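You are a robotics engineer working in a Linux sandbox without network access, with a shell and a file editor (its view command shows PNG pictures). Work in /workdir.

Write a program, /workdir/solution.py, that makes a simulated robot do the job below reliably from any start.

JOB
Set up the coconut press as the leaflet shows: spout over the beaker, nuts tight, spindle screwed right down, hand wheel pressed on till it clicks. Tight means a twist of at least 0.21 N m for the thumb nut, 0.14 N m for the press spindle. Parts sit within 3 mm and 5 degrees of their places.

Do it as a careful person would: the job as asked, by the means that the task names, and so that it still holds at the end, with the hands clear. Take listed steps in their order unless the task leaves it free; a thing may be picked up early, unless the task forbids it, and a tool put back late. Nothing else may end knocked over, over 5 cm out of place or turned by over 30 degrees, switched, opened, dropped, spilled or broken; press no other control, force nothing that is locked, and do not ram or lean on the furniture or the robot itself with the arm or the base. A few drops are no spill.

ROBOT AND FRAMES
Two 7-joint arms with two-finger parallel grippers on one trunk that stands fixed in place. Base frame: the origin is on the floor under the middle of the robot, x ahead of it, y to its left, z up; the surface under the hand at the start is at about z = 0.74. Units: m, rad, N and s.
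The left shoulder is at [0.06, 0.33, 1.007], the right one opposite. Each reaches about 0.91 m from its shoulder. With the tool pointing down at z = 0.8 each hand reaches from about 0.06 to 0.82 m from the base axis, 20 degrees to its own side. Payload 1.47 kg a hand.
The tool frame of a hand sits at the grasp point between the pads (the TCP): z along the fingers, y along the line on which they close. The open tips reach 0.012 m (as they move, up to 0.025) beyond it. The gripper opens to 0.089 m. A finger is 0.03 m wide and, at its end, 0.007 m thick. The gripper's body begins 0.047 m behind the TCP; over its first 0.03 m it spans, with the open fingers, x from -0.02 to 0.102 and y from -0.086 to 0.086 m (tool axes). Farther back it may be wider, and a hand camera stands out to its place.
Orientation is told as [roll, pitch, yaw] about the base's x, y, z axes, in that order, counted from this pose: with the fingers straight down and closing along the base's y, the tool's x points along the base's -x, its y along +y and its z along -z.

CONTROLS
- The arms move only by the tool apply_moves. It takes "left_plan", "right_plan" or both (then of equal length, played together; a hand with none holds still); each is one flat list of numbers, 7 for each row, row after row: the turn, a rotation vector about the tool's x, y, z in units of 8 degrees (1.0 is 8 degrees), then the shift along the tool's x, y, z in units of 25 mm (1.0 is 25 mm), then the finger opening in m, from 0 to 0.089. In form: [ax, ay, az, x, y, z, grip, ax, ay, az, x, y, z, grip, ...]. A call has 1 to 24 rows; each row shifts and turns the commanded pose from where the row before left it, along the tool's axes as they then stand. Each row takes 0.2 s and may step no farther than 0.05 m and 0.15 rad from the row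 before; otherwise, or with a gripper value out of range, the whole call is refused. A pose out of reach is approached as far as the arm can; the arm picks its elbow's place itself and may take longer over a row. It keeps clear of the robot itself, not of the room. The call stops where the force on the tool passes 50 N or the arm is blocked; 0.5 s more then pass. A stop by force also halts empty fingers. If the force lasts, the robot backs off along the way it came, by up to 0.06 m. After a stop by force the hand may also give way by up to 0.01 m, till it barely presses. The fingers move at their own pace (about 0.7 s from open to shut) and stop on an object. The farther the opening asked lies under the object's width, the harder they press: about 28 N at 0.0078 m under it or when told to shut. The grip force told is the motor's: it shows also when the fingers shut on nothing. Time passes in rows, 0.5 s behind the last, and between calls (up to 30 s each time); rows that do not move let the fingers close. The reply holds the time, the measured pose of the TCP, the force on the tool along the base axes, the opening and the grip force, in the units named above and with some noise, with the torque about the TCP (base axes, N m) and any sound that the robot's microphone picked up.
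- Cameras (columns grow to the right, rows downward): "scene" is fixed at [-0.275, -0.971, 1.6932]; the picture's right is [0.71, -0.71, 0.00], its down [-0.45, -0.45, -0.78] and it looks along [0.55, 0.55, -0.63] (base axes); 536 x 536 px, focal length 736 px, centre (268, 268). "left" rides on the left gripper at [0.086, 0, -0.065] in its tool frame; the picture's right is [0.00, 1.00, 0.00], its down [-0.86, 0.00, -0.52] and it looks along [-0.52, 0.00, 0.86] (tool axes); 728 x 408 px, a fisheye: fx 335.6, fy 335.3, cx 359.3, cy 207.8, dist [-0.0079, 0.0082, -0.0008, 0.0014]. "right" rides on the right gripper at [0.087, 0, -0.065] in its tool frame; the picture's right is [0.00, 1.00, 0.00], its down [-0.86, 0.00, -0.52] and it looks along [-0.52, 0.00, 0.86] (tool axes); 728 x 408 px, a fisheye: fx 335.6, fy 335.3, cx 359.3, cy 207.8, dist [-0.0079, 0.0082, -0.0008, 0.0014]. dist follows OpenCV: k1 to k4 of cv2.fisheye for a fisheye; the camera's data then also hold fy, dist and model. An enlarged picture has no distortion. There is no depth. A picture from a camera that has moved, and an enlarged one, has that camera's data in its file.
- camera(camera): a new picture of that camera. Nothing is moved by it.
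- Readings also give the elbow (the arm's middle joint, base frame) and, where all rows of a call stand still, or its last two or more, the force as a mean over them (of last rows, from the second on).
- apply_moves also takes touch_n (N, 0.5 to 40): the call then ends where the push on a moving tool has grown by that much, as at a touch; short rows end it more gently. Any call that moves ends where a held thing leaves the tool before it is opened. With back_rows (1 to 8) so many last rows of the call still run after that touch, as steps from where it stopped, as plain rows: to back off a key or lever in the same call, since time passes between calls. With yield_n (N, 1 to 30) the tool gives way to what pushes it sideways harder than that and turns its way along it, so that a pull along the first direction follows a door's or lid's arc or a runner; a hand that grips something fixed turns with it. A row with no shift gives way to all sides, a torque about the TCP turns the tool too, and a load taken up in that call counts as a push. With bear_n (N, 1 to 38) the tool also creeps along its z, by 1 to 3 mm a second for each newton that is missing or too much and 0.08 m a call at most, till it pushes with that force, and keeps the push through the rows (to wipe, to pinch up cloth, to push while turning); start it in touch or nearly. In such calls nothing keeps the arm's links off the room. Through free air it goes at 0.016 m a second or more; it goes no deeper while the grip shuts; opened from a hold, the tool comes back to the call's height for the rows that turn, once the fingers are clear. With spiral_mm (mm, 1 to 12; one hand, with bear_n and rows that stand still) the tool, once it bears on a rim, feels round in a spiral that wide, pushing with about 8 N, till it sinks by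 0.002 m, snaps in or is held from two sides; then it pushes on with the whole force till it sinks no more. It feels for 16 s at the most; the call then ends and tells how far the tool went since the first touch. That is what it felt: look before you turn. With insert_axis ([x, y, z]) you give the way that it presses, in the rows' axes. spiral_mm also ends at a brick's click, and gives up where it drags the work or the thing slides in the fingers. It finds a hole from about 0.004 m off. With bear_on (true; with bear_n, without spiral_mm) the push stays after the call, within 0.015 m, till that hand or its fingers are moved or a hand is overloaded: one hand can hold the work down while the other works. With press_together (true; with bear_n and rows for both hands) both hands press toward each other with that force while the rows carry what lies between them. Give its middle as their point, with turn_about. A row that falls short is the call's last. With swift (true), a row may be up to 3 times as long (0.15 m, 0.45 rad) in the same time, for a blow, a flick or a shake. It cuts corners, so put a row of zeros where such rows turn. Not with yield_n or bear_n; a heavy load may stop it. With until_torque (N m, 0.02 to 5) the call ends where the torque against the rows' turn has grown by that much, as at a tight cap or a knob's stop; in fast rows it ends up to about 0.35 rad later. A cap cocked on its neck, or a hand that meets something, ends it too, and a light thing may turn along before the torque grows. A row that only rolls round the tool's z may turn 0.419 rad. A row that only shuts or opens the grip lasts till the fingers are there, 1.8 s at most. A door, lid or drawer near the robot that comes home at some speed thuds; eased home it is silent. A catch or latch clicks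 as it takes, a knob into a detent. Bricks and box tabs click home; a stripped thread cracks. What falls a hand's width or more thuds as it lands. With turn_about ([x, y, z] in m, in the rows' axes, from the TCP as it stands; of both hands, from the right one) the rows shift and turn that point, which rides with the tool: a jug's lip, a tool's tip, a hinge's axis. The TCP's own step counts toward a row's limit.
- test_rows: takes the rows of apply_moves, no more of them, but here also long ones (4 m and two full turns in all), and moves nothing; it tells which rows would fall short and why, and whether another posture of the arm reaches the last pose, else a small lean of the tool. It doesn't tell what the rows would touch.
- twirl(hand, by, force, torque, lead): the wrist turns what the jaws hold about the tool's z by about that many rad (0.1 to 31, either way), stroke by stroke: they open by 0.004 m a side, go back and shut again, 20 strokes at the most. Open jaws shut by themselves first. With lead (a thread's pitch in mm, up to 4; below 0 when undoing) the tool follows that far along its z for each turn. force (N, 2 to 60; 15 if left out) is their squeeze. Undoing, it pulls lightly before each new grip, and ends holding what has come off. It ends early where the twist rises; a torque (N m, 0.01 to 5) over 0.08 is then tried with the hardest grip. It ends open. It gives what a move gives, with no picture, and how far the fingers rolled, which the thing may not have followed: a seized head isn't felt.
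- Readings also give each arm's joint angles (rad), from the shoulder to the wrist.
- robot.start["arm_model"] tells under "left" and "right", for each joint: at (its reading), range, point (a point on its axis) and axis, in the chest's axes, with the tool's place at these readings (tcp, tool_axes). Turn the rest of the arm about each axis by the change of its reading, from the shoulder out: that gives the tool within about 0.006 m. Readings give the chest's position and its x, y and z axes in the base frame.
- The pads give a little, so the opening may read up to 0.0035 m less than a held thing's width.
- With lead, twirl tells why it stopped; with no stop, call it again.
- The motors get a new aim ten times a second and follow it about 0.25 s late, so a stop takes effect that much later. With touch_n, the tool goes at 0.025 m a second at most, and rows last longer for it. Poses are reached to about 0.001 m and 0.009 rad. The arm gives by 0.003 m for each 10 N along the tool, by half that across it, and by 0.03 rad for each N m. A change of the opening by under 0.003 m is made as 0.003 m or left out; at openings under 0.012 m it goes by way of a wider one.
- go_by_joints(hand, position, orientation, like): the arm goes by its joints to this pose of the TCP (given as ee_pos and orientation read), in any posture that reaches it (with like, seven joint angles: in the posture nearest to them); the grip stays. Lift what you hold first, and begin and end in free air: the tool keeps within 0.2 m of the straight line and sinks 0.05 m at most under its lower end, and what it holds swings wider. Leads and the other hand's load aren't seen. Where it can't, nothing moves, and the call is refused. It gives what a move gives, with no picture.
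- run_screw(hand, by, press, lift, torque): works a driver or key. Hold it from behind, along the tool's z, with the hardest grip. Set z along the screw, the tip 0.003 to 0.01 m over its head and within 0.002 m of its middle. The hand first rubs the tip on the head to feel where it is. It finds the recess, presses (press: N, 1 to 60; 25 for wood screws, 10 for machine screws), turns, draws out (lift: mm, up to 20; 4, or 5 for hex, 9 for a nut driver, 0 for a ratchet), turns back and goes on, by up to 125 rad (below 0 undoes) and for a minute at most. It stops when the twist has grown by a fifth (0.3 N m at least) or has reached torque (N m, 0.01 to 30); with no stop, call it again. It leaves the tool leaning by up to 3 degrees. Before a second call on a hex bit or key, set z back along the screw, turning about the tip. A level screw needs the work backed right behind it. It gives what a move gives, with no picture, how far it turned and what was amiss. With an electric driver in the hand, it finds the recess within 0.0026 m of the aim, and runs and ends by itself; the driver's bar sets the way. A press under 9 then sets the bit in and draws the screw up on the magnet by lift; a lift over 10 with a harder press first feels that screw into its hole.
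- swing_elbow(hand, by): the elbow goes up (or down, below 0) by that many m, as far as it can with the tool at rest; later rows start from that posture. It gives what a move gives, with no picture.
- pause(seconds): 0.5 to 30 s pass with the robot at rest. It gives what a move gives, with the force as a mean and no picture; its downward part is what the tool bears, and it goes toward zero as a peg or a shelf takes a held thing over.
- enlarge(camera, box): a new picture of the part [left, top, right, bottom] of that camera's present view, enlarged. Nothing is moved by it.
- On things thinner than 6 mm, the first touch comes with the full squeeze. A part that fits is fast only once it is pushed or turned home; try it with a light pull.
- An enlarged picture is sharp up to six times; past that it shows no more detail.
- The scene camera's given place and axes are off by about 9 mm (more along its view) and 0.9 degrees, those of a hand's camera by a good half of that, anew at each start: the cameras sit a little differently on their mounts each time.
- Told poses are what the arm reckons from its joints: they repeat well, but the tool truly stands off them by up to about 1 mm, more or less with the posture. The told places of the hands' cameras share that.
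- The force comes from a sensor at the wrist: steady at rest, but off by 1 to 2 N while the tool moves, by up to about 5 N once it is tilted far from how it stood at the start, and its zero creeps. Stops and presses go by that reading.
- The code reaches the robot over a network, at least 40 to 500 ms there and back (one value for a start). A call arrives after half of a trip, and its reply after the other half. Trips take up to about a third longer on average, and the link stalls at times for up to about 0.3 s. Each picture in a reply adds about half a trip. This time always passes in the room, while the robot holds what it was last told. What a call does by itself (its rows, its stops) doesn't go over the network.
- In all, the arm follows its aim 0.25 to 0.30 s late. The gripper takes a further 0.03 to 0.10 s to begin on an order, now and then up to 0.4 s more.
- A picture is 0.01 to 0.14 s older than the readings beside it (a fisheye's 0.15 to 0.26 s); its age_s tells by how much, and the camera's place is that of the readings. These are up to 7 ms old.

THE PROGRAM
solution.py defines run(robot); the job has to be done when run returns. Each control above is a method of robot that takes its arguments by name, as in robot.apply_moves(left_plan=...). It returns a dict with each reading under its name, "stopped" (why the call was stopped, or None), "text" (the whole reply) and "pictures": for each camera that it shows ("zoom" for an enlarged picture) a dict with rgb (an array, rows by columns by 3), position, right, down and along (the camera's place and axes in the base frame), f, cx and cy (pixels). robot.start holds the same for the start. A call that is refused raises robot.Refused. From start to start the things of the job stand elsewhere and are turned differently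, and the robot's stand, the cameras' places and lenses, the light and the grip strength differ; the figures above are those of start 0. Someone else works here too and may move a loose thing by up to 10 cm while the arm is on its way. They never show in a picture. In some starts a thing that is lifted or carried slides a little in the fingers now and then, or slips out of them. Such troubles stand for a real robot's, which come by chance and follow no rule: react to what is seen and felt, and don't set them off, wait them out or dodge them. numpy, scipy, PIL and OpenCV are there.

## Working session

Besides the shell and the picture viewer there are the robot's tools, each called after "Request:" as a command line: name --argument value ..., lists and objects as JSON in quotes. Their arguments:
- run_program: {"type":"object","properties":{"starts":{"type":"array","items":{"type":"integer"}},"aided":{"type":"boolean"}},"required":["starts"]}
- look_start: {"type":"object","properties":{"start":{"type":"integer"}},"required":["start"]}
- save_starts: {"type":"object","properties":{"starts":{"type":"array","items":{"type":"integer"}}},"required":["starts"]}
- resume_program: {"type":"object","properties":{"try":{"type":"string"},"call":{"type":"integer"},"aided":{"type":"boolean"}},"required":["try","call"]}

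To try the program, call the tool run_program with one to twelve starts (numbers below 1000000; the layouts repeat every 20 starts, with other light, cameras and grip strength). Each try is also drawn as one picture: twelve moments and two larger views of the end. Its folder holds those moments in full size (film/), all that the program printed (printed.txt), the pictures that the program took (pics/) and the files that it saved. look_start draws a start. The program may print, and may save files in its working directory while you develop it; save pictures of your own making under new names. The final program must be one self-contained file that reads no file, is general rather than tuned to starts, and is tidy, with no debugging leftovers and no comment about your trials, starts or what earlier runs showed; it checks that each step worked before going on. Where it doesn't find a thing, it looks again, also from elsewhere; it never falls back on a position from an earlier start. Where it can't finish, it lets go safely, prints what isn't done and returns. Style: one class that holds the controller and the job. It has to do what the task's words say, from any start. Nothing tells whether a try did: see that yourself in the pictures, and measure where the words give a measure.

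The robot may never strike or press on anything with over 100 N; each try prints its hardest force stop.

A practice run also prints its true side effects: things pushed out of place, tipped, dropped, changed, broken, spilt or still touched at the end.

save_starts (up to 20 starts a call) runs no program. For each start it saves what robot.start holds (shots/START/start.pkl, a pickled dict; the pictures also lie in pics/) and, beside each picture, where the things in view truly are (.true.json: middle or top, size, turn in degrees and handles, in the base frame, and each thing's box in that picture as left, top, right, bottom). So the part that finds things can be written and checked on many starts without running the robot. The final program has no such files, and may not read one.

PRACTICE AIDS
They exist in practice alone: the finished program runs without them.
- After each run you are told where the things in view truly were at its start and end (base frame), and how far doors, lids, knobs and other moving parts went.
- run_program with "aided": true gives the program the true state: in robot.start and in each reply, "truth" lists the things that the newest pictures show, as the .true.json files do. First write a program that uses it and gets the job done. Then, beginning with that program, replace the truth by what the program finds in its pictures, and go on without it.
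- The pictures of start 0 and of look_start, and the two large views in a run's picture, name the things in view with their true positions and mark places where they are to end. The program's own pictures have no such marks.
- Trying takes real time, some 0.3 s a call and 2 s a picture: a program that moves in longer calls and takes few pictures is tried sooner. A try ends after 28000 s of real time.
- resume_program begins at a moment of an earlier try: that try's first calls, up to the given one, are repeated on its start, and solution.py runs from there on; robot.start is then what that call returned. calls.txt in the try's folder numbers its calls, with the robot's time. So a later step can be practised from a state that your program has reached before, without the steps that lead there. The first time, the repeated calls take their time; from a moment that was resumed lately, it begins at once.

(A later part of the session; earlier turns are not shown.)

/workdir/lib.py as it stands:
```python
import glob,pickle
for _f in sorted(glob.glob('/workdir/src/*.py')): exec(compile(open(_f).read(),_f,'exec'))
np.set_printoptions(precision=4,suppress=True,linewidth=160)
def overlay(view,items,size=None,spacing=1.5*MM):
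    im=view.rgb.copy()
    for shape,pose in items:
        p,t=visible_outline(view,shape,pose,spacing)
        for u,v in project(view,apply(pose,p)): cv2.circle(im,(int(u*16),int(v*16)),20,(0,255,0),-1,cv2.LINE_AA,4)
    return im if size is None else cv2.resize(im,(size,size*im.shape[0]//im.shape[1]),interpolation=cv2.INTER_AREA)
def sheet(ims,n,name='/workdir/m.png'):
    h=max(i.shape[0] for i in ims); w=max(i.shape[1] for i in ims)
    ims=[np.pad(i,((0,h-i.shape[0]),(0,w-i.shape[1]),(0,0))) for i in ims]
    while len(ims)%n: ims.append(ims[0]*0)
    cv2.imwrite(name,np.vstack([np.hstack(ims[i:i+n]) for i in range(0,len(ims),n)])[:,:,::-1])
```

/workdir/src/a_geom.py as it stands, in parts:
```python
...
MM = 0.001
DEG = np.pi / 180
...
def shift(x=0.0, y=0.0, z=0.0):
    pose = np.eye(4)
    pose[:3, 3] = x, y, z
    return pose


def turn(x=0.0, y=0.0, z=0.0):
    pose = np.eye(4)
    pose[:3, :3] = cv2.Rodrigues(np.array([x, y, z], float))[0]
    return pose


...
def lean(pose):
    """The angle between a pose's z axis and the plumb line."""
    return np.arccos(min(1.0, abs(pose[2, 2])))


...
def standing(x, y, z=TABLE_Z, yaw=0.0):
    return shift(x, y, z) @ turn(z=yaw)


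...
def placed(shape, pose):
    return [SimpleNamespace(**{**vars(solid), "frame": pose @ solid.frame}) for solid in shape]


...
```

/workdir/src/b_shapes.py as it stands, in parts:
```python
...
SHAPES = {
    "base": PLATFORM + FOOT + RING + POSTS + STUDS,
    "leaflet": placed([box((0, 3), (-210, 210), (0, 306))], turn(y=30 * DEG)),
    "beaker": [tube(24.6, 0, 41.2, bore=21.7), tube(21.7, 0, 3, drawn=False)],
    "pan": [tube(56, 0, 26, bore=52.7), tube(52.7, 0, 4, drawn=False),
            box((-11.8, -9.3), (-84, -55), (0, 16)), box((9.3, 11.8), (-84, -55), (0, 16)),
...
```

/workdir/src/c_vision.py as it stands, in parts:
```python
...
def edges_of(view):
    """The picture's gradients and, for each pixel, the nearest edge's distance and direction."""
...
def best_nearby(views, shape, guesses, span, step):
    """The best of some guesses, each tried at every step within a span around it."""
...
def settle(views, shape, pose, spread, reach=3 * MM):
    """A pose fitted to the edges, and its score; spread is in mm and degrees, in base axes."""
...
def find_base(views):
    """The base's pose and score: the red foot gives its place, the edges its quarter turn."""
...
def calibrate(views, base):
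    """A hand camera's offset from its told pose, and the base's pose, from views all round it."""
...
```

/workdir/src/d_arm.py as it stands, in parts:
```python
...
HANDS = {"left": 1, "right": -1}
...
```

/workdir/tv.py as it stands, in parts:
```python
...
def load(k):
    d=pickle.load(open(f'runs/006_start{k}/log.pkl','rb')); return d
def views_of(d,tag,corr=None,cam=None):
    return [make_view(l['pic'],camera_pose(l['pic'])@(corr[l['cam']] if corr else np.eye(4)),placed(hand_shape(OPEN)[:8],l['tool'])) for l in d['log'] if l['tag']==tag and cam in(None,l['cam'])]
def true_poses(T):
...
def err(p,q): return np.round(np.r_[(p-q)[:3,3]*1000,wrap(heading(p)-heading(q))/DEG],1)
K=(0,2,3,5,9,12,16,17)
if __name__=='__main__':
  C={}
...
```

Request:
run_program --starts '[20,24,26,27,28,30,31,32,33,35,37,38]' --aided true

```text
start 20: the program ran to its end; ended at 104 s after 66 calls; force stops 0; side effects: none; picture: runs/024_start20/film.png
truly, at the start (base frame, m): coconut press base middle [0.378, -0.11, 0.838], turned -42.0 degrees; milk beaker middle [0.292, 0.132, 0.76], turned -101.0 degrees; spout pan middle [0.455, 0.108, 0.753], turned -96.0 degrees; press basket middle [0.547, 0.294, 0.771], turned 39.0 degrees; grated coconut cake middle [0.376, 0.289, 0.768], turned -73.0 degrees; pressing plate middle [0.295, -0.317, 0.759], turned 149.0 degrees; cross bar middle [0.574, -0.465, 0.75], turned 68.0 degrees; thumb nut middle [0.313, -0.442, 0.748], turned 169.0 degrees; thumb nut middle [0.406, -0.4, 0.748], turned 8.0 degrees; press spindle middle [0.421, -0.33, 0.756], turned -33.0 degrees; hand wheel middle [0.457, -0.57, 0.756], turned 25.0 degrees; leaflet middle [0.727, -0.06, 0.873], turned -86.0 degrees; spindle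 holder middle [0.431, -0.303, 0.755], turned -100.0 degrees; coconut dish middle [0.376, 0.289, 0.745], turned -73.0 degrees
truly, at the end (base frame, m): coconut press base middle [0.378, -0.11, 0.838], turned -42.0 degrees; milk beaker middle [0.292, 0.132, 0.76], turned -101.0 degrees; spout pan middle [0.455, 0.108, 0.753], turned -96.0 degrees; press basket middle [0.547, 0.294, 0.771], turned 39.0 degrees; grated coconut cake middle [0.376, 0.289, 0.768], turned -73.0 degrees; pressing plate middle [0.295, -0.317, 0.759], turned 149.0 degrees; cross bar middle [0.574, -0.465, 0.75], turned 68.0 degrees; thumb nut middle [0.313, -0.442, 0.748], turned 169.0 degrees; thumb nut middle [0.406, -0.4, 0.748], turned 8.0 degrees; press spindle middle [0.421, -0.33, 0.756], turned -33.0 degrees; hand wheel middle [0.457, -0.57, 0.756], turned 25.0 degrees; spindle holder middle [0.431, -0.303, 0.755], turned -100.0 degrees; coconut dish middle [0.376, 0.289, 0.745], turned -73.0 degrees; leaflet middle [0.727, -0.06, 0.873], turned -86.0 degrees
161.6205859184265

start 24: the program ran to its end; ended at 114 s after 66 calls; force stops 0; side effects: none; picture: runs/024_start24/film.png
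truly, at the start (base frame, m): coconut press base middle [0.509, -0.066, 0.838], turned 79.0 degrees; milk beaker middle [0.369, 0.141, 0.76], turned -9.0 degrees; spout pan middle [0.558, 0.164, 0.753], turned -110.0 degrees; press basket middle [0.551, 0.345, 0.771], turned 91.0 degrees; grated coconut cake middle [0.367, 0.275, 0.768], turned -100.0 degrees; pressing plate middle [0.335, 0.023, 0.759], turned 7.0 degrees; cross bar middle [0.745, -0.332, 0.75], turned 19.0 degrees; thumb nut middle [0.409, -0.293, 0.748], turned -152.0 degrees; thumb nut middle [0.334, -0.459, 0.748], turned -55.0 degrees; press spindle middle [0.569, -0.345, 0.752], turned -15.0 degrees; hand wheel middle [0.463, -0.476, 0.756], turned 26.0 degrees; spindle holder middle [0.475, -0.26, 0.755], turned -90.0 degrees; coconut dish middle [0.367, 0.275, 0.745], turned -100.0 degrees; leaflet middle [0.787, 0.028, 0.873], turned -87.0 degrees
truly, at the end (base frame, m): coconut press base middle [0.509, -0.066, 0.838], turned 79.0 degrees; milk beaker middle [0.369, 0.141, 0.76], turned -9.0 degrees; spout pan middle [0.558, 0.164, 0.753], turned -110.0 degrees; press basket middle [0.551, 0.345, 0.771], turned 91.0 degrees; grated coconut cake middle [0.367, 0.275, 0.768], turned -100.0 degrees; pressing plate middle [0.335, 0.023, 0.759], turned 7.0 degrees; cross bar middle [0.745, -0.332, 0.75], turned 19.0 degrees; thumb nut middle [0.409, -0.293, 0.748], turned -152.0 degrees; thumb nut middle [0.334, -0.459, 0.748], turned -55.0 degrees; press spindle middle [0.569, -0.345, 0.752], turned -15.0 degrees; hand wheel middle [0.463, -0.476, 0.756], turned 26.0 degrees; spindle holder middle [0.475, -0.26, 0.755], turned -90.0 degrees; coconut dish middle [0.367, 0.275, 0.745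], turned -100.0 degrees
167.3236825466156

start 26: the program ran to its end; ended at 107 s after 66 calls; force stops 0; side effects: none; picture: runs/024_start26/film.png
truly, at the start (base frame, m): coconut press base middle [0.542, -0.057, 0.838], turned -98.0 degrees; milk beaker middle [0.487, 0.14, 0.76], turned 157.0 degrees; spout pan middle [0.636, 0.142, 0.753], turned 103.0 degrees; press basket middle [0.602, 0.29, 0.771], turned 62.0 degrees; grated coconut cake middle [0.449, 0.288, 0.768], turned -102.0 degrees; pressing plate middle [0.367, -0.134, 0.759], turned -166.0 degrees; cross bar middle [0.664, -0.331, 0.75], turned -86.0 degrees; thumb nut middle [0.436, -0.329, 0.748], turned 152.0 degrees; thumb nut middle [0.403, -0.425, 0.748], turned 113.0 degrees; press spindle middle [0.497, -0.179, 0.752], turned 176.0 degrees; hand wheel middle [0.568, -0.364, 0.756], turned 91.0 degrees; spindle holder middle [0.525, -0.26, 0.755], turned -90.0 degrees; coconut dish middle [0.449, 0.288, 0.745], turned -102.0 degrees
truly, at the end (base frame, m): coconut press base middle [0.542, -0.057, 0.838], turned -98.0 degrees; milk beaker middle [0.487, 0.14, 0.76], turned 157.0 degrees; spout pan middle [0.636, 0.142, 0.753], turned 103.0 degrees; press basket middle [0.602, 0.29, 0.771], turned 62.0 degrees; grated coconut cake middle [0.449, 0.288, 0.768], turned -102.0 degrees; pressing plate middle [0.367, -0.134, 0.759], turned -166.0 degrees; cross bar middle [0.664, -0.331, 0.75], turned -86.0 degrees; thumb nut middle [0.436, -0.329, 0.748], turned 152.0 degrees; thumb nut middle [0.403, -0.425, 0.748], turned 113.0 degrees; press spindle middle [0.497, -0.179, 0.752], turned 176.0 degrees; hand wheel middle [0.568, -0.364, 0.756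], turned 91.0 degrees; spindle holder middle [0.525, -0.26, 0.755], turned -90.0 degrees; coconut dish middle [0.449, 0.288, 0.745], turned -102.0 degrees
163.45927166938782

start 27: the program ran to its end; ended at 121 s after 66 calls; force stops 0; side effects: none; picture: runs/024_start27/film.png
truly, at the start (base frame, m): coconut press base middle [0.493, 0.111, 0.838], turned 3.0 degrees; milk beaker middle [0.339, 0.258, 0.76], turned 111.0 degrees; spout pan middle [0.484, 0.31, 0.753], turned -70.0 degrees; press basket middle [0.502, 0.535, 0.771], turned -83.0 degrees; grated coconut cake middle [0.303, 0.426, 0.768], turned -86.0 degrees; pressing plate middle [0.284, 0.163, 0.759], turned -4.0 degrees; cross bar middle [0.54, -0.251, 0.75], turned 98.0 degrees; thumb nut middle [0.304, -0.244, 0.748], turned -87.0 degrees; thumb nut middle [0.333, -0.295, 0.748], turned 88.0 degrees; press spindle middle [0.319, -0.096, 0.752], turned -31.0 degrees; hand wheel middle [0.441, -0.27, 0.756], turned 127.0 degrees; spindle holder middle [0.425, -0.16, 0.755], turned -90.0 degrees; coconut dish middle [0.303, 0.426, 0.745], turned -86.0 degrees; leaflet middle [0.74, 0.179, 0.873], turned -89.0 degrees
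truly, at the end (base frame, m): coconut press base middle [0.493, 0.111, 0.838], turned 3.0 degrees; milk beaker middle [0.339, 0.258, 0.76], turned 111.0 degrees; spout pan middle [0.484, 0.31, 0.753], turned -70.0 degrees; press basket middle [0.502, 0.535, 0.771], turned -83.0 degrees; grated coconut cake middle [0.303, 0.426, 0.768], turned -86.0 degrees; pressing plate middle [0.284, 0.163, 0.759], turned -4.0 degrees; cross bar middle [0.54, -0.251, 0.75], turned 98.0 degrees; thumb nut middle [0.304, -0.244, 0.748], turned -87.0 degrees; thumb nut middle [0.333, -0.295, 0.748], turned 88.0 degrees; press spindle middle [0.319, -0.096, 0.752], turned -31.0 degrees; hand wheel middle [0.441, -0.27, 0.756], turned 127.0 degrees; spindle holder middle [0.425, -0.16, 0.755], turned -90.0 degrees; coconut dish middle [0.303, 0.426, 0.745], turned -86.0 degrees
181.14821791648865

start 28: the program ran to its end; ended at 109 s after 66 calls; force stops 0; side effects: none; picture: runs/024_start28/film.png
truly, at the start (base frame, m): coconut press base middle [0.481, -0.046, 0.838], turned -88.0 degrees; milk beaker middle [0.348, 0.127, 0.76], turned 135.0 degrees; spout pan middle [0.558, 0.181, 0.753], turned -89.0 degrees; press basket middle [0.546, 0.384, 0.771], turned -147.0 degrees; grated coconut cake middle [0.355, 0.322, 0.768], turned -97.0 degrees; pressing plate middle [0.324, -0.251, 0.759], turned -117.0 degrees; cross bar middle [0.564, -0.285, 0.75], turned -97.0 degrees; thumb nut middle [0.341, -0.431, 0.748], turned 44.0 degrees; thumb nut middle [0.292, -0.509, 0.748], turned -68.0 degrees; press spindle middle [0.419, -0.32, 0.752], turned -113.0 degrees; hand wheel middle [0.452, -0.461, 0.756], turned 175.0 degrees; coconut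 dish middle [0.355, 0.322, 0.745], turned -97.0 degrees; green sample pot middle [0.505, -0.94, 0.762], turned -90.0 degrees; spindle holder middle [0.475, -0.26, 0.755], turned -90.0 degrees
truly, at the end (base frame, m): coconut press base middle [0.481, -0.046, 0.838], turned -88.0 degrees; milk beaker middle [0.348, 0.127, 0.76], turned 135.0 degrees; spout pan middle [0.558, 0.181, 0.753], turned -89.0 degrees; press basket middle [0.546, 0.384, 0.771], turned -147.0 degrees; grated coconut cake middle [0.355, 0.322, 0.768], turned -97.0 degrees; pressing plate middle [0.324, -0.251, 0.759], turned -117.0 degrees; cross bar middle [0.564, -0.285, 0.75], turned -97.0 degrees; thumb nut middle [0.341, -0.431, 0.748], turned 44.0 degrees; thumb nut middle [0.292, -0.509, 0.748], turned -68.0 degrees; press spindle middle [0.419, -0.32, 0.752], turned -113.0 degrees; hand wheel middle [0.452, -0.461, 0.756], turned 175.0 degrees; spindle holder middle [0.475, -0.26, 0.755], turned -90.0 degrees; coconut dish middle [0.355, 0.322, 0.745], turned -97.0 degrees
166.7179250717163

start 30: the program ran to its end; ended at 108 s after 66 calls; force stops 0; side effects: none; picture: runs/024_start30/film.png
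truly, at the start (base frame, m): coconut press base middle [0.545, 0.026, 0.838], turned -13.0 degrees; milk beaker middle [0.555, 0.194, 0.76], turned 169.0 degrees; spout pan middle [0.595, 0.333, 0.753], turned -169.0 degrees; press basket middle [0.439, 0.537, 0.771], turned -113.0 degrees; grated coconut cake middle [0.418, 0.387, 0.768], turned -99.0 degrees; pressing plate middle [0.333, 0.09, 0.759], turned -69.0 degrees; cross bar middle [0.634, -0.359, 0.75], turned -5.0 degrees; thumb nut middle [0.371, -0.304, 0.748], turned 57.0 degrees; thumb nut middle [0.458, -0.272, 0.748], turned 125.0 degrees; press spindle middle [0.381, -0.145, 0.752], turned 125.0 degrees; hand wheel middle [0.643, -0.271, 0.756], turned 84.0 degrees; spindle holder middle [0.525, -0.16, 0.755], turned -90.0 degrees; coconut dish middle [0.418, 0.387, 0.745], turned -99.0 degrees
truly, at the end (base frame, m): coconut press base middle [0.545, 0.026, 0.838], turned -13.0 degrees; milk beaker middle [0.555, 0.194, 0.76], turned 169.0 degrees; spout pan middle [0.595, 0.333, 0.753], turned -169.0 degrees; press basket middle [0.439, 0.537, 0.771], turned -113.0 degrees; grated coconut cake middle [0.418, 0.387, 0.768], turned -99.0 degrees; pressing plate middle [0.333, 0.09, 0.759], turned -69.0 degrees; cross bar middle [0.634, -0.359, 0.75], turned -5.0 degrees; thumb nut middle [0.371, -0.304, 0.748], turned 57.0 degrees; thumb nut middle [0.458, -0.272, 0.748], turned 125.0 degrees; press spindle middle [0.381, -0.145, 0.752], turned 125.0 degrees; hand wheel middle [0.643, -0.271, 0.756], turned 84.0 degrees; spindle holder middle [0.525, -0.16, 0.755], turned -90.0 degrees; coconut dish middle [0.418, 0.387, 0.745], turned -99.0 degrees
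169.44030022621155

start 31: the program ran to its end; ended at 112 s after 66 calls; force stops 0; side effects: none; picture: runs/024_start31/film.png
truly, at the start (base frame, m): coconut press base middle [0.546, -0.001, 0.838], turned -95.0 degrees; milk beaker middle [0.393, 0.074, 0.76], turned -172.0 degrees; spout pan middle [0.616, 0.211, 0.753], turned -59.0 degrees; press basket middle [0.639, 0.361, 0.771], turned -86.0 degrees; grated coconut cake middle [0.406, 0.387, 0.768], turned -110.0 degrees; pressing plate middle [0.656, -0.248, 0.759], turned -109.0 degrees; cross bar middle [0.577, -0.146, 0.75], turned 177.0 degrees; thumb nut middle [0.386, -0.2, 0.748], turned -4.0 degrees; thumb nut middle [0.377, -0.354, 0.748], turned 174.0 degrees; press spindle middle [0.432, -0.301, 0.752], turned 109.0 degrees; hand wheel middle [0.53, -0.332, 0.756], turned 133.0 degrees; spindle holder middle [0.525, -0.21, 0.755], turned -90.0 degrees; coconut dish middle [0.406, 0.387, 0.745], turned -110.0 degrees
truly, at the end (base frame, m): coconut press base middle [0.546, -0.001, 0.838], turned -95.0 degrees; milk beaker middle [0.393, 0.074, 0.76], turned -172.0 degrees; spout pan middle [0.616, 0.211, 0.753], turned -59.0 degrees; press basket middle [0.639, 0.361, 0.771], turned -86.0 degrees; grated coconut cake middle [0.406, 0.387, 0.768], turned -110.0 degrees; pressing plate middle [0.656, -0.248, 0.759], turned -109.0 degrees; cross bar middle [0.577, -0.146, 0.75], turned 177.0 degrees; thumb nut middle [0.386, -0.2, 0.748], turned -4.0 degrees; thumb nut middle [0.377, -0.354, 0.748], turned 174.0 degrees; press spindle middle [0.432, -0.301, 0.752], turned 109.0 degrees; hand wheel middle [0.53, -0.332, 0.756], turned 133.0 degrees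; spindle holder middle [0.525, -0.21, 0.755], turned -90.0 degrees; coconut dish middle [0.406, 0.387, 0.745], turned -110.0 degrees
175.44429445266724

start 32: the program ran to its end; ended at 113 s after 66 calls; force stops 0; side effects: none; picture: runs/024_start32/film.png
truly, at the start (base frame, m): coconut press base middle [0.457, 0.026, 0.838], turned -10.0 degrees; milk beaker middle [0.399, 0.264, 0.76], turned 97.0 degrees; spout pan middle [0.558, 0.294, 0.753], turned -117.0 degrees; press basket middle [0.561, 0.47, 0.771], turned 47.0 degrees; grated coconut cake middle [0.376, 0.42, 0.768], turned -91.0 degrees; pressing plate middle [0.352, -0.176, 0.759], turned -90.0 degrees; cross bar middle [0.608, -0.293, 0.75], turned -63.0 degrees; thumb nut middle [0.365, -0.293, 0.748], turned 86.0 degrees; thumb nut middle [0.366, -0.4, 0.748], turned -33.0 degrees; press spindle middle [0.493, -0.171, 0.756], turned -70.0 degrees; hand wheel middle [0.499, -0.281, 0.756], turned -98.0 degrees; spindle holder middle [0.507, -0.146, 0.755], turned -84.0 degrees; coconut dish middle [0.376, 0.42, 0.745], turned -91.0 degrees; leaflet middle [0.792, 0.085, 0.873], turned -98.0 degrees
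truly, at the end (base frame, m): coconut press base middle [0.457, 0.026, 0.838], turned -10.0 degrees; milk beaker middle [0.399, 0.264, 0.76], turned 97.0 degrees; spout pan middle [0.558, 0.294, 0.753], turned -117.0 degrees; press basket middle [0.561, 0.47, 0.771], turned 47.0 degrees; grated coconut cake middle [0.376, 0.42, 0.768], turned -91.0 degrees; pressing plate middle [0.352, -0.176, 0.759], turned -90.0 degrees; cross bar middle [0.608, -0.293, 0.75], turned -63.0 degrees; thumb nut middle [0.365, -0.293, 0.748], turned 86.0 degrees; thumb nut middle [0.366, -0.4, 0.748], turned -33.0 degrees; press spindle middle [0.493, -0.171, 0.756], turned -70.0 degrees; hand wheel middle [0.499, -0.281, 0.756], turned -98.0 degrees; spindle holder middle [0.507, -0.146, 0.755], turned -84.0 degrees; coconut dish middle [0.376, 0.42, 0.745], turned -91.0 degrees; leaflet middle [0.792, 0.085, 0.873], turned -98.0 degrees
168.26179313659668

start 33: the simulator could not run this start; take another

start 35: the program ran to its end; ended at 129 s after 66 calls; force stops 0; side effects: none; picture: runs/024_start35/film.png
truly, at the start (base frame, m): coconut press base middle [0.507, 0.014, 0.838], turned -102.0 degrees; milk beaker middle [0.424, 0.199, 0.76], turned 81.0 degrees; spout pan middle [0.585, 0.255, 0.753], turned -92.0 degrees; press basket middle [0.636, 0.393, 0.771], turned -67.0 degrees; grated coconut cake middle [0.411, 0.324, 0.768], turned -80.0 degrees; pressing plate middle [0.418, -0.177, 0.759], turned 176.0 degrees; cross bar middle [0.754, -0.342, 0.75], turned 21.0 degrees; thumb nut middle [0.355, -0.278, 0.748], turned -99.0 degrees; thumb nut middle [0.354, -0.413, 0.748], turned -149.0 degrees; press spindle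 middle [0.527, -0.106, 0.752], turned -106.0 degrees; hand wheel middle [0.518, -0.365, 0.756], turned -24.0 degrees; coconut dish middle [0.411, 0.324, 0.745], turned -80.0 degrees; spindle holder middle [0.556, -0.187, 0.755], turned -74.0 degrees; leaflet middle [0.781, 0.008, 0.873], turned -91.0 degrees
truly, at the end (base frame, m): coconut press base middle [0.507, 0.014, 0.838], turned -102.0 degrees; milk beaker middle [0.424, 0.199, 0.76], turned 81.0 degrees; spout pan middle [0.585, 0.255, 0.753], turned -92.0 degrees; press basket middle [0.636, 0.393, 0.771], turned -67.0 degrees; grated coconut cake middle [0.411, 0.324, 0.768], turned -80.0 degrees; pressing plate middle [0.418, -0.177, 0.759], turned 176.0 degrees; cross bar middle [0.754, -0.342, 0.75], turned 21.0 degrees; thumb nut middle [0.355, -0.278, 0.748], turned -99.0 degrees; thumb nut middle [0.354, -0.413, 0.748], turned -149.0 degrees; press spindle middle [0.527, -0.106, 0.752], turned -106.0 degrees; hand wheel middle [0.518, -0.365, 0.756], turned -24.0 degrees; spindle holder middle [0.556, -0.187, 0.755], turned -74.0 degrees; leaflet middle [0.781, 0.008, 0.873], turned -91.0 degrees; coconut dish middle [0.411, 0.324, 0.745], turned -80.0 degrees
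195.85872626304626

start 37: the program ran to its end; ended at 102 s after 66 calls; force stops 0; side effects: none; picture: runs/024_start37/film.png
truly, at the start (base frame, m): coconut press base middle [0.491, -0.024, 0.838], turned -3.0 degrees; milk beaker middle [0.263, 0.104, 0.76], turned 144.0 degrees; spout pan middle [0.502, 0.186, 0.753], turned -95.0 degrees; press basket middle [0.567, 0.38, 0.771], turned -155.0 degrees; grated coconut cake middle [0.298, 0.243, 0.768], turned -93.0 degrees; pressing plate middle [0.257, -0.027, 0.759], turned -79.0 degrees; cross bar middle [0.571, -0.257, 0.75], turned 163.0 degrees; thumb nut middle [0.259, -0.382, 0.748], turned -45.0 degrees; thumb nut middle [0.427, -0.534, 0.748], turned 93.0 degrees; press spindle middle [0.393, -0.264, 0.753], turned 66.0 degrees; hand wheel middle [0.528, -0.433, 0.756], turned 139.0 degrees; spindle holder middle [0.418, -0.303, 0.755], turned -101.0 degrees; leaflet middle [0.751, 0.033, 0.873], turned -86.0 degrees; coconut dish middle [0.298, 0.243, 0.745], turned -93.0 degrees
truly, at the end (base frame, m): coconut press base middle [0.491, -0.024, 0.838], turned -3.0 degrees; milk beaker middle [0.263, 0.104, 0.76], turned 144.0 degrees; spout pan middle [0.502, 0.186, 0.753], turned -95.0 degrees; press basket middle [0.567, 0.38, 0.771], turned -155.0 degrees; grated coconut cake middle [0.298, 0.243, 0.768], turned -93.0 degrees; pressing plate middle [0.257, -0.027, 0.759], turned -79.0 degrees; cross bar middle [0.571, -0.257, 0.75], turned 163.0 degrees; thumb nut middle [0.259, -0.382, 0.748], turned -45.0 degrees; thumb nut middle [0.427, -0.534, 0.748], turned 93.0 degrees; press spindle middle [0.393, -0.264, 0.753], turned 66.0 degrees; hand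 wheel middle [0.528, -0.433, 0.756], turned 139.0 degrees; spindle holder middle [0.418, -0.303, 0.755], turned -101.0 degrees; coconut dish middle [0.298, 0.243, 0.745], turned -93.0 degrees
157.08874034881592

start 38: the program ran to its end; ended at 106 s after 66 calls; force stops 0; side effects: none; picture: runs/024_start38/film.png
truly, at the start (base frame, m): coconut press base middle [0.552, 0.055, 0.838], turned -62.0 degrees; milk beaker middle [0.351, 0.047, 0.76], turned 114.0 degrees; spout pan middle [0.607, 0.286, 0.753], turned -88.0 degrees; press basket middle [0.72, 0.421, 0.771], turned 11.0 degrees; grated coconut cake middle [0.427, 0.294, 0.768], turned -88.0 degrees; pressing plate middle [0.372, -0.155, 0.759], turned -110.0 degrees; cross bar middle [0.649, -0.208, 0.75], turned 110.0 degrees; thumb nut middle [0.374, -0.264, 0.748], turned 143.0 degrees; thumb nut middle [0.446, -0.308, 0.748], turned -46.0 degrees; press spindle middle [0.543, -0.105, 0.752], turned -95.0 degrees; hand wheel middle [0.543, -0.297, 0.756], turned -59.0 degrees; coconut dish middle [0.427, 0.294, 0.745], turned -88.0 degrees; spindle holder middle [0.492, -0.157, 0.755], turned -58.0 degrees
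truly, at the end (base frame, m): coconut press base middle [0.552, 0.055, 0.838], turned -62.0 degrees; milk beaker middle [0.351, 0.047, 0.76], turned 114.0 degrees; spout pan middle [0.607, 0.286, 0.753], turned -88.0 degrees; press basket middle [0.72, 0.421, 0.771], turned 11.0 degrees; grated coconut cake middle [0.427, 0.294, 0.768], turned -88.0 degrees; pressing plate middle [0.372, -0.155, 0.759], turned -110.0 degrees; cross bar middle [0.649, -0.208, 0.75], turned 110.0 degrees; thumb nut middle [0.374, -0.264, 0.748], turned 143.0 degrees; thumb nut middle [0.446, -0.308, 0.748], turned -46.0 degrees; press spindle middle [0.543, -0.105, 0.752], turned -95.0 degrees; hand wheel middle [0.543, -0.297, 0.756], turned -59.0 degrees; spindle holder middle [0.492, -0.157, 0.755], turned -58.0 degrees; leaflet middle [0.849, 0.04, 0.873], turned -82.0 degrees; coconut dish middle [0.427, 0.294, 0.745], turned -88.0 degrees
165.0156548023224
```

```bash
cd /workdir && python3 - <<'E'
s=open('tv.py').read()
s=s.replace("open(f'runs/006_start{k}/log.pkl','rb')","open(f'runs/{\"006\" if k<20 else \"024\"}_start{k}/log.pkl','rb')")
s=s.replace("K=(0,2,3,5,9,12,16,17)","K1=(0,2,3,5,9,12,16,17); K2=(20,24,26,27,28,30,31,32,35,37,38); K=K1+K2")
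s=s[:s.index("if __name__")]
open('tv.py','w').write(s)
E
cat > tv1.py <<'E'
from tv import *
C=pickle.load(open('corr.pkl','rb'))
for k in K2:
    d=load(k); T=true_poses(d['truth'])
    B,s=find_base(views_of(d,'survey')); o=f"{k} {err(B,T['base'])} {s:.2f}"
    C[k]={}
    for h in HANDS:
        t=time.time(); c,B2,s=calibrate(views_of(d,'calib',cam=h),B); C[k][h]=c
        o+=f" | {err(B2,T['base'])} {s:.2f}"
    print(o)
pickle.dump(C,open('corr.pkl','wb'))
ims=[]
for k in K2:
    d=load(k); ims+=[cv2.resize(v.rgb[164:564,164:564],(300,300),interpolation=cv2.INTER_AREA) for v in views_of(d,'spindle',C[k])]
sheet(ims,6)
E
python3 tv1.py
```

```text
20 [-3.7 -0.6  0.   0. ] 0.43 | [ 0.8 -0.4  0.  -0.2] 0.63 | [-0.1 -0.3  0.   0.2] 0.59
24 [-0.8 13.8  0.   0.4] 0.40 | [-0.2 -0.4  0.   0. ] 0.64 | [0.1 0.9 0.  0.4] 0.63
26 [1.7 0.1 0.  2.1] 0.30 | [0.1 0.8 0.  0.1] 0.62 | [-0.   1.   0.   0.2] 0.62
27 [ 2.2 -1.4  0.  -0.4] 0.31 | [-0.2 -0.2  0.  -0.3] 0.60 | [-0.  -0.2  0.   0.1] 0.65
28 [-4.4  5.   0.   0.2] 0.36 | [-0.4  0.9  0.   0.1] 0.62 | [0.6 0.7 0.  0.3] 0.63
30 [0.5 4.2 0.  0.1] 0.38 | [ 0.3 -0.6  0.   0.1] 0.61 | [-0.7  0.5  0.  -0.1] 0.60
31 [-2.3  4.5  0.   0.6] 0.34 | [-0.4 -0.1  0.   0. ] 0.63 | [-0.1  0.7  0.   0.1] 0.64
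32 [-2.7 -6.3  0.   0.9] 0.32 | [0.  0.2 0.  0.1] 0.60 | [ 1.3  0.3  0.  -0.5] 0.61
35 [ 3.1 -0.1  0.  -0.9] 0.35 | [ 0.9  0.2  0.  -0.8] 0.62 | [ 0.7  0.7  0.  -0.5] 0.63
37 [ 1.8  1.8  0.  -0. ] 0.32 | [-0.1  0.3  0.  -0.1] 0.62 | [0.1 0.7 0.  0.1] 0.61
38 [-5.8  5.7  0.   0.1] 0.38 | [-0.4  0.6  0.   0.1] 0.61 | [-0.1  0.   0.  -0.3] 0.64
```

View /workdir/m.png

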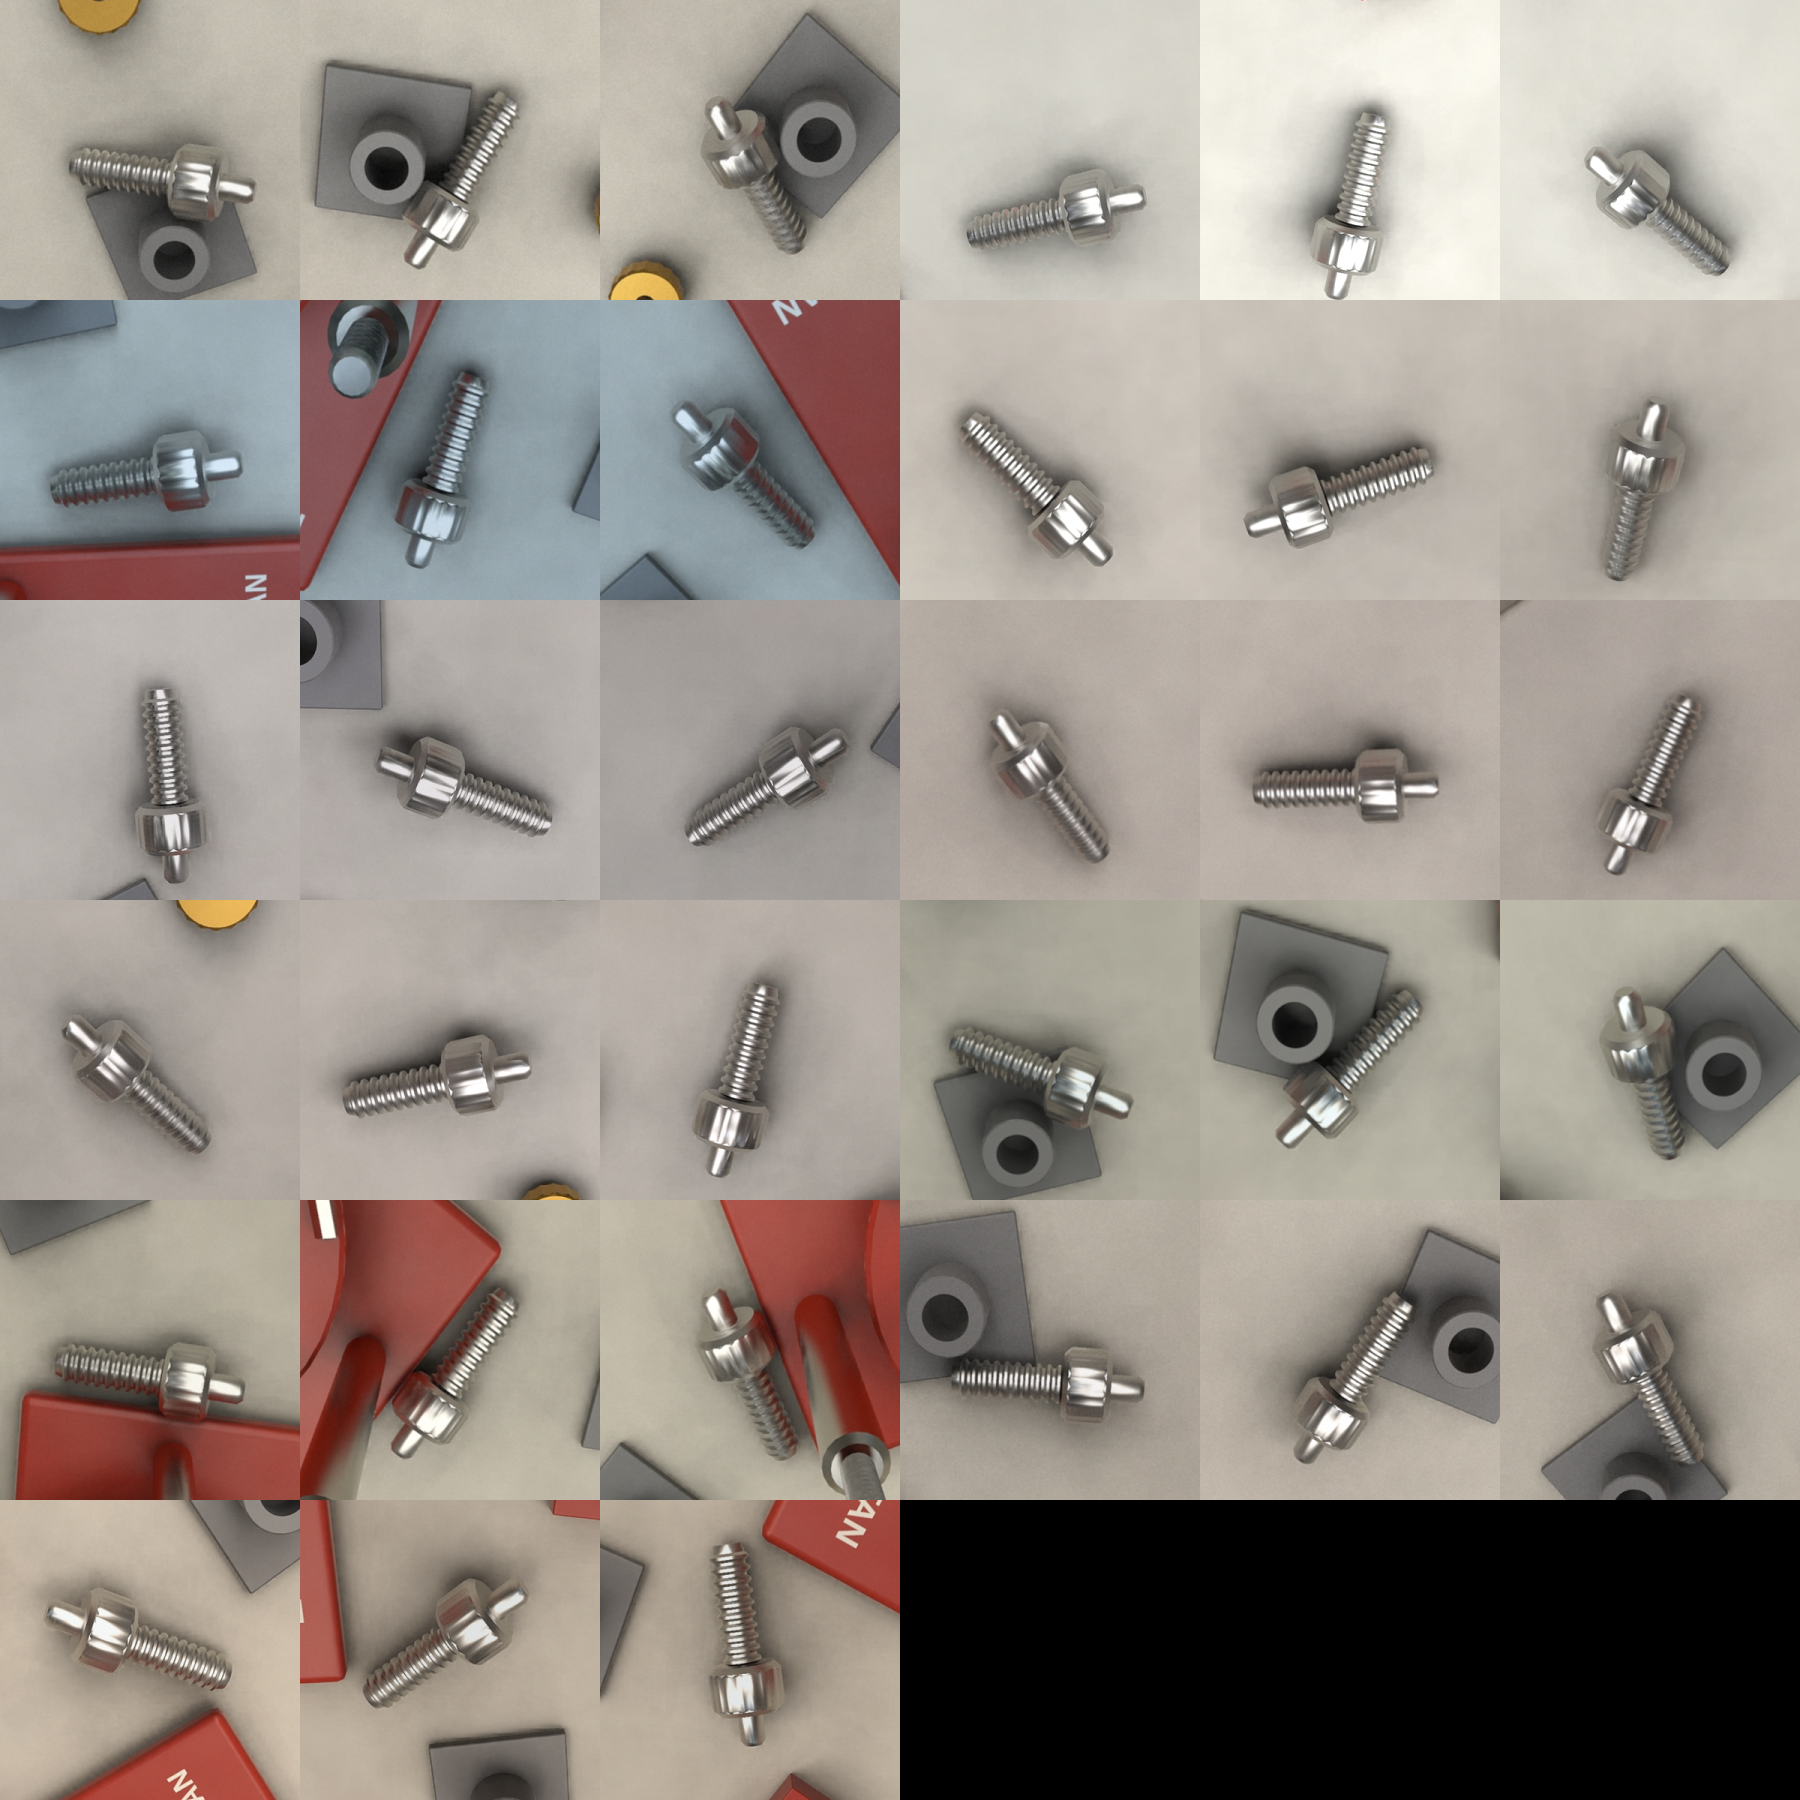

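```bash
cd /workdir && cat > tv5.py <<'E'
from tv import *
C=pickle.load(open('corr.pkl','rb'))
def lying(place,z=11.5,tilt=81):
    return place@shift(z=z*MM)@turn(y=tilt*DEG)@shift(z=-.0365)
S=SHAPES['spindle']
ims=[]
rng=np.random.default_rng(0)
for k in K2:
    d=load(k); T=true_poses(d['truth']); V=views_of(d,'spindle',C[k])
    c=T['spindle']@shift(z=.0365)
    for v in V: v.blockers+=placed(SHAPES['base'],T['base'])+placed(SHAPES['holder'],T['holder'])[:1]; edges_of(v)
    o=f'{k} '
    for near in ([V[0]],[V[1]],[V[2]],V):
        t=time.time()
        g=standing(*c[:2,3]+rng.uniform(-.01,.01,2))
        p=best_nearby(near,S,[lying(g@turn(z=a*DEG)) for a in range(0,360,10)],16*MM,2*MM)
        m=p@shift(z=.0365); g=standing(*m[:2,3],yaw=np.arctan2(p[1,2],p[0,2]))
        p=best_nearby(near,S,[lying(g@turn(z=a*DEG),*h) for a in range(-6,7,3) for h in ((11.5,81),(16,74),(13.5,88))],8*MM,1*MM)
        p,s=settle(near,S,p,(2,2,1,2,2,2),1.5*MM)
        o+=f" | {np.round((p@shift(z=.0365)-c)[:3,3]*1000,1)} {np.arctan2(p[1,2],p[0,2])/DEG:.0f} {lean(p)/DEG:.0f} {s:.2f}"
        if len(near)==1: ims.append(cv2.resize(overlay(near[0],[(S,p)])[164:564,164:564],(300,300),interpolation=cv2.INTER_AREA))
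    print(o,round(time.time()-t))
sheet(ims,6)
E
python3 tv5.py
```

```text
20  | [-0.2 -0.5  0.4] 146 74 0.40 | [-14.5  -1.6  -5.4] -122 78 0.18 | [-0.7 -0.5 -0.1] 147 75 0.43 | [-0.6 -0.5  0.6] 147 74 0.36 6
24  | [ 1.4  1.1 -0. ] 165 82 0.39 | [ 0.   1.2 -0.6] 165 80 0.37 | [-9.  -4.3  4.1] -106 74 0.21 | [0.3 1.4 0.4] 165 79 0.27 6
26  | [ 0.8  0.9 -0.2] -180 81 0.31 | [-0.   0.3 -1. ] -179 81 0.34 | [ 0.5  0.1 -0.3] -179 82 0.35 | [15.2 15.7 -0.1] -93 80 0.24 6
27  | [ 0.2 -0.3 -1.1] 149 81 0.31 | [ 0.  -0.5 -0.5] 150 82 0.41 | [ 0.5 -0.7 -0.6] 149 82 0.32 | [-0.1 -0.6 -1.2] 149 80 0.31 6
28  | [-5.  20.   0.7] 160 86 0.19 | [ 0.   1.1 -0.9] 67 82 0.35 | [10.3  9.   4.4] -27 73 0.21 | [0.4 1.1 0.3] 67 82 0.26 6
30  | [17.7 -4.9 -0.7] 30 81 0.21 | [-0.7  0.  -0.5] -55 82 0.37 | [16.  -9.5 -0.9] 23 80 0.16 | [-19.4   2.5  -1.1] 36 81 0.16 7
31  | [  1.5 -17.3  -1.2] 6 79 0.14 | [-0.2  0.9 -0.3] -71 82 0.38 | [-0.3  1.1 -0.3] -71 83 0.26 | [-0.2  0.9 -0.3] -71 81 0.26 7
32  | [ 1.8  1.5 -4.5] 153 77 0.38 | [0.9 0.1 0.2] 154 74 0.35 | [ 1.7 -0.5 -0.4] 154 75 0.46 | [ 1.2 -0.   1.2] 154 75 0.39 7
35  | [0.5 0.5 0.4] 169 81 0.42 | [-21.3  12.9  -0.2] -96 81 0.32 | [ 0.5  0.5 -0.3] 169 82 0.33 | [0.4 0.5 0.2] 169 81 0.35 6
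37  | [-0.3  0.7  0.1] 158 88 0.27 | [-0.2  0.7 -0.8] 158 88 0.43 | [-10.1  15.9  -1.3] -113 80 0.22 | [-0.1  0.8 -0.8] 158 89 0.32 7
38  | [-0.5 -0.9 -0.1] -27 82 0.35 | [-0.6 -1.3 -0.2] -27 82 0.40 | [ 0.5 -0.8 -1.1] -27 80 0.34 | [-0.4 -1.1  0.8] -27 82 0.33 7
```

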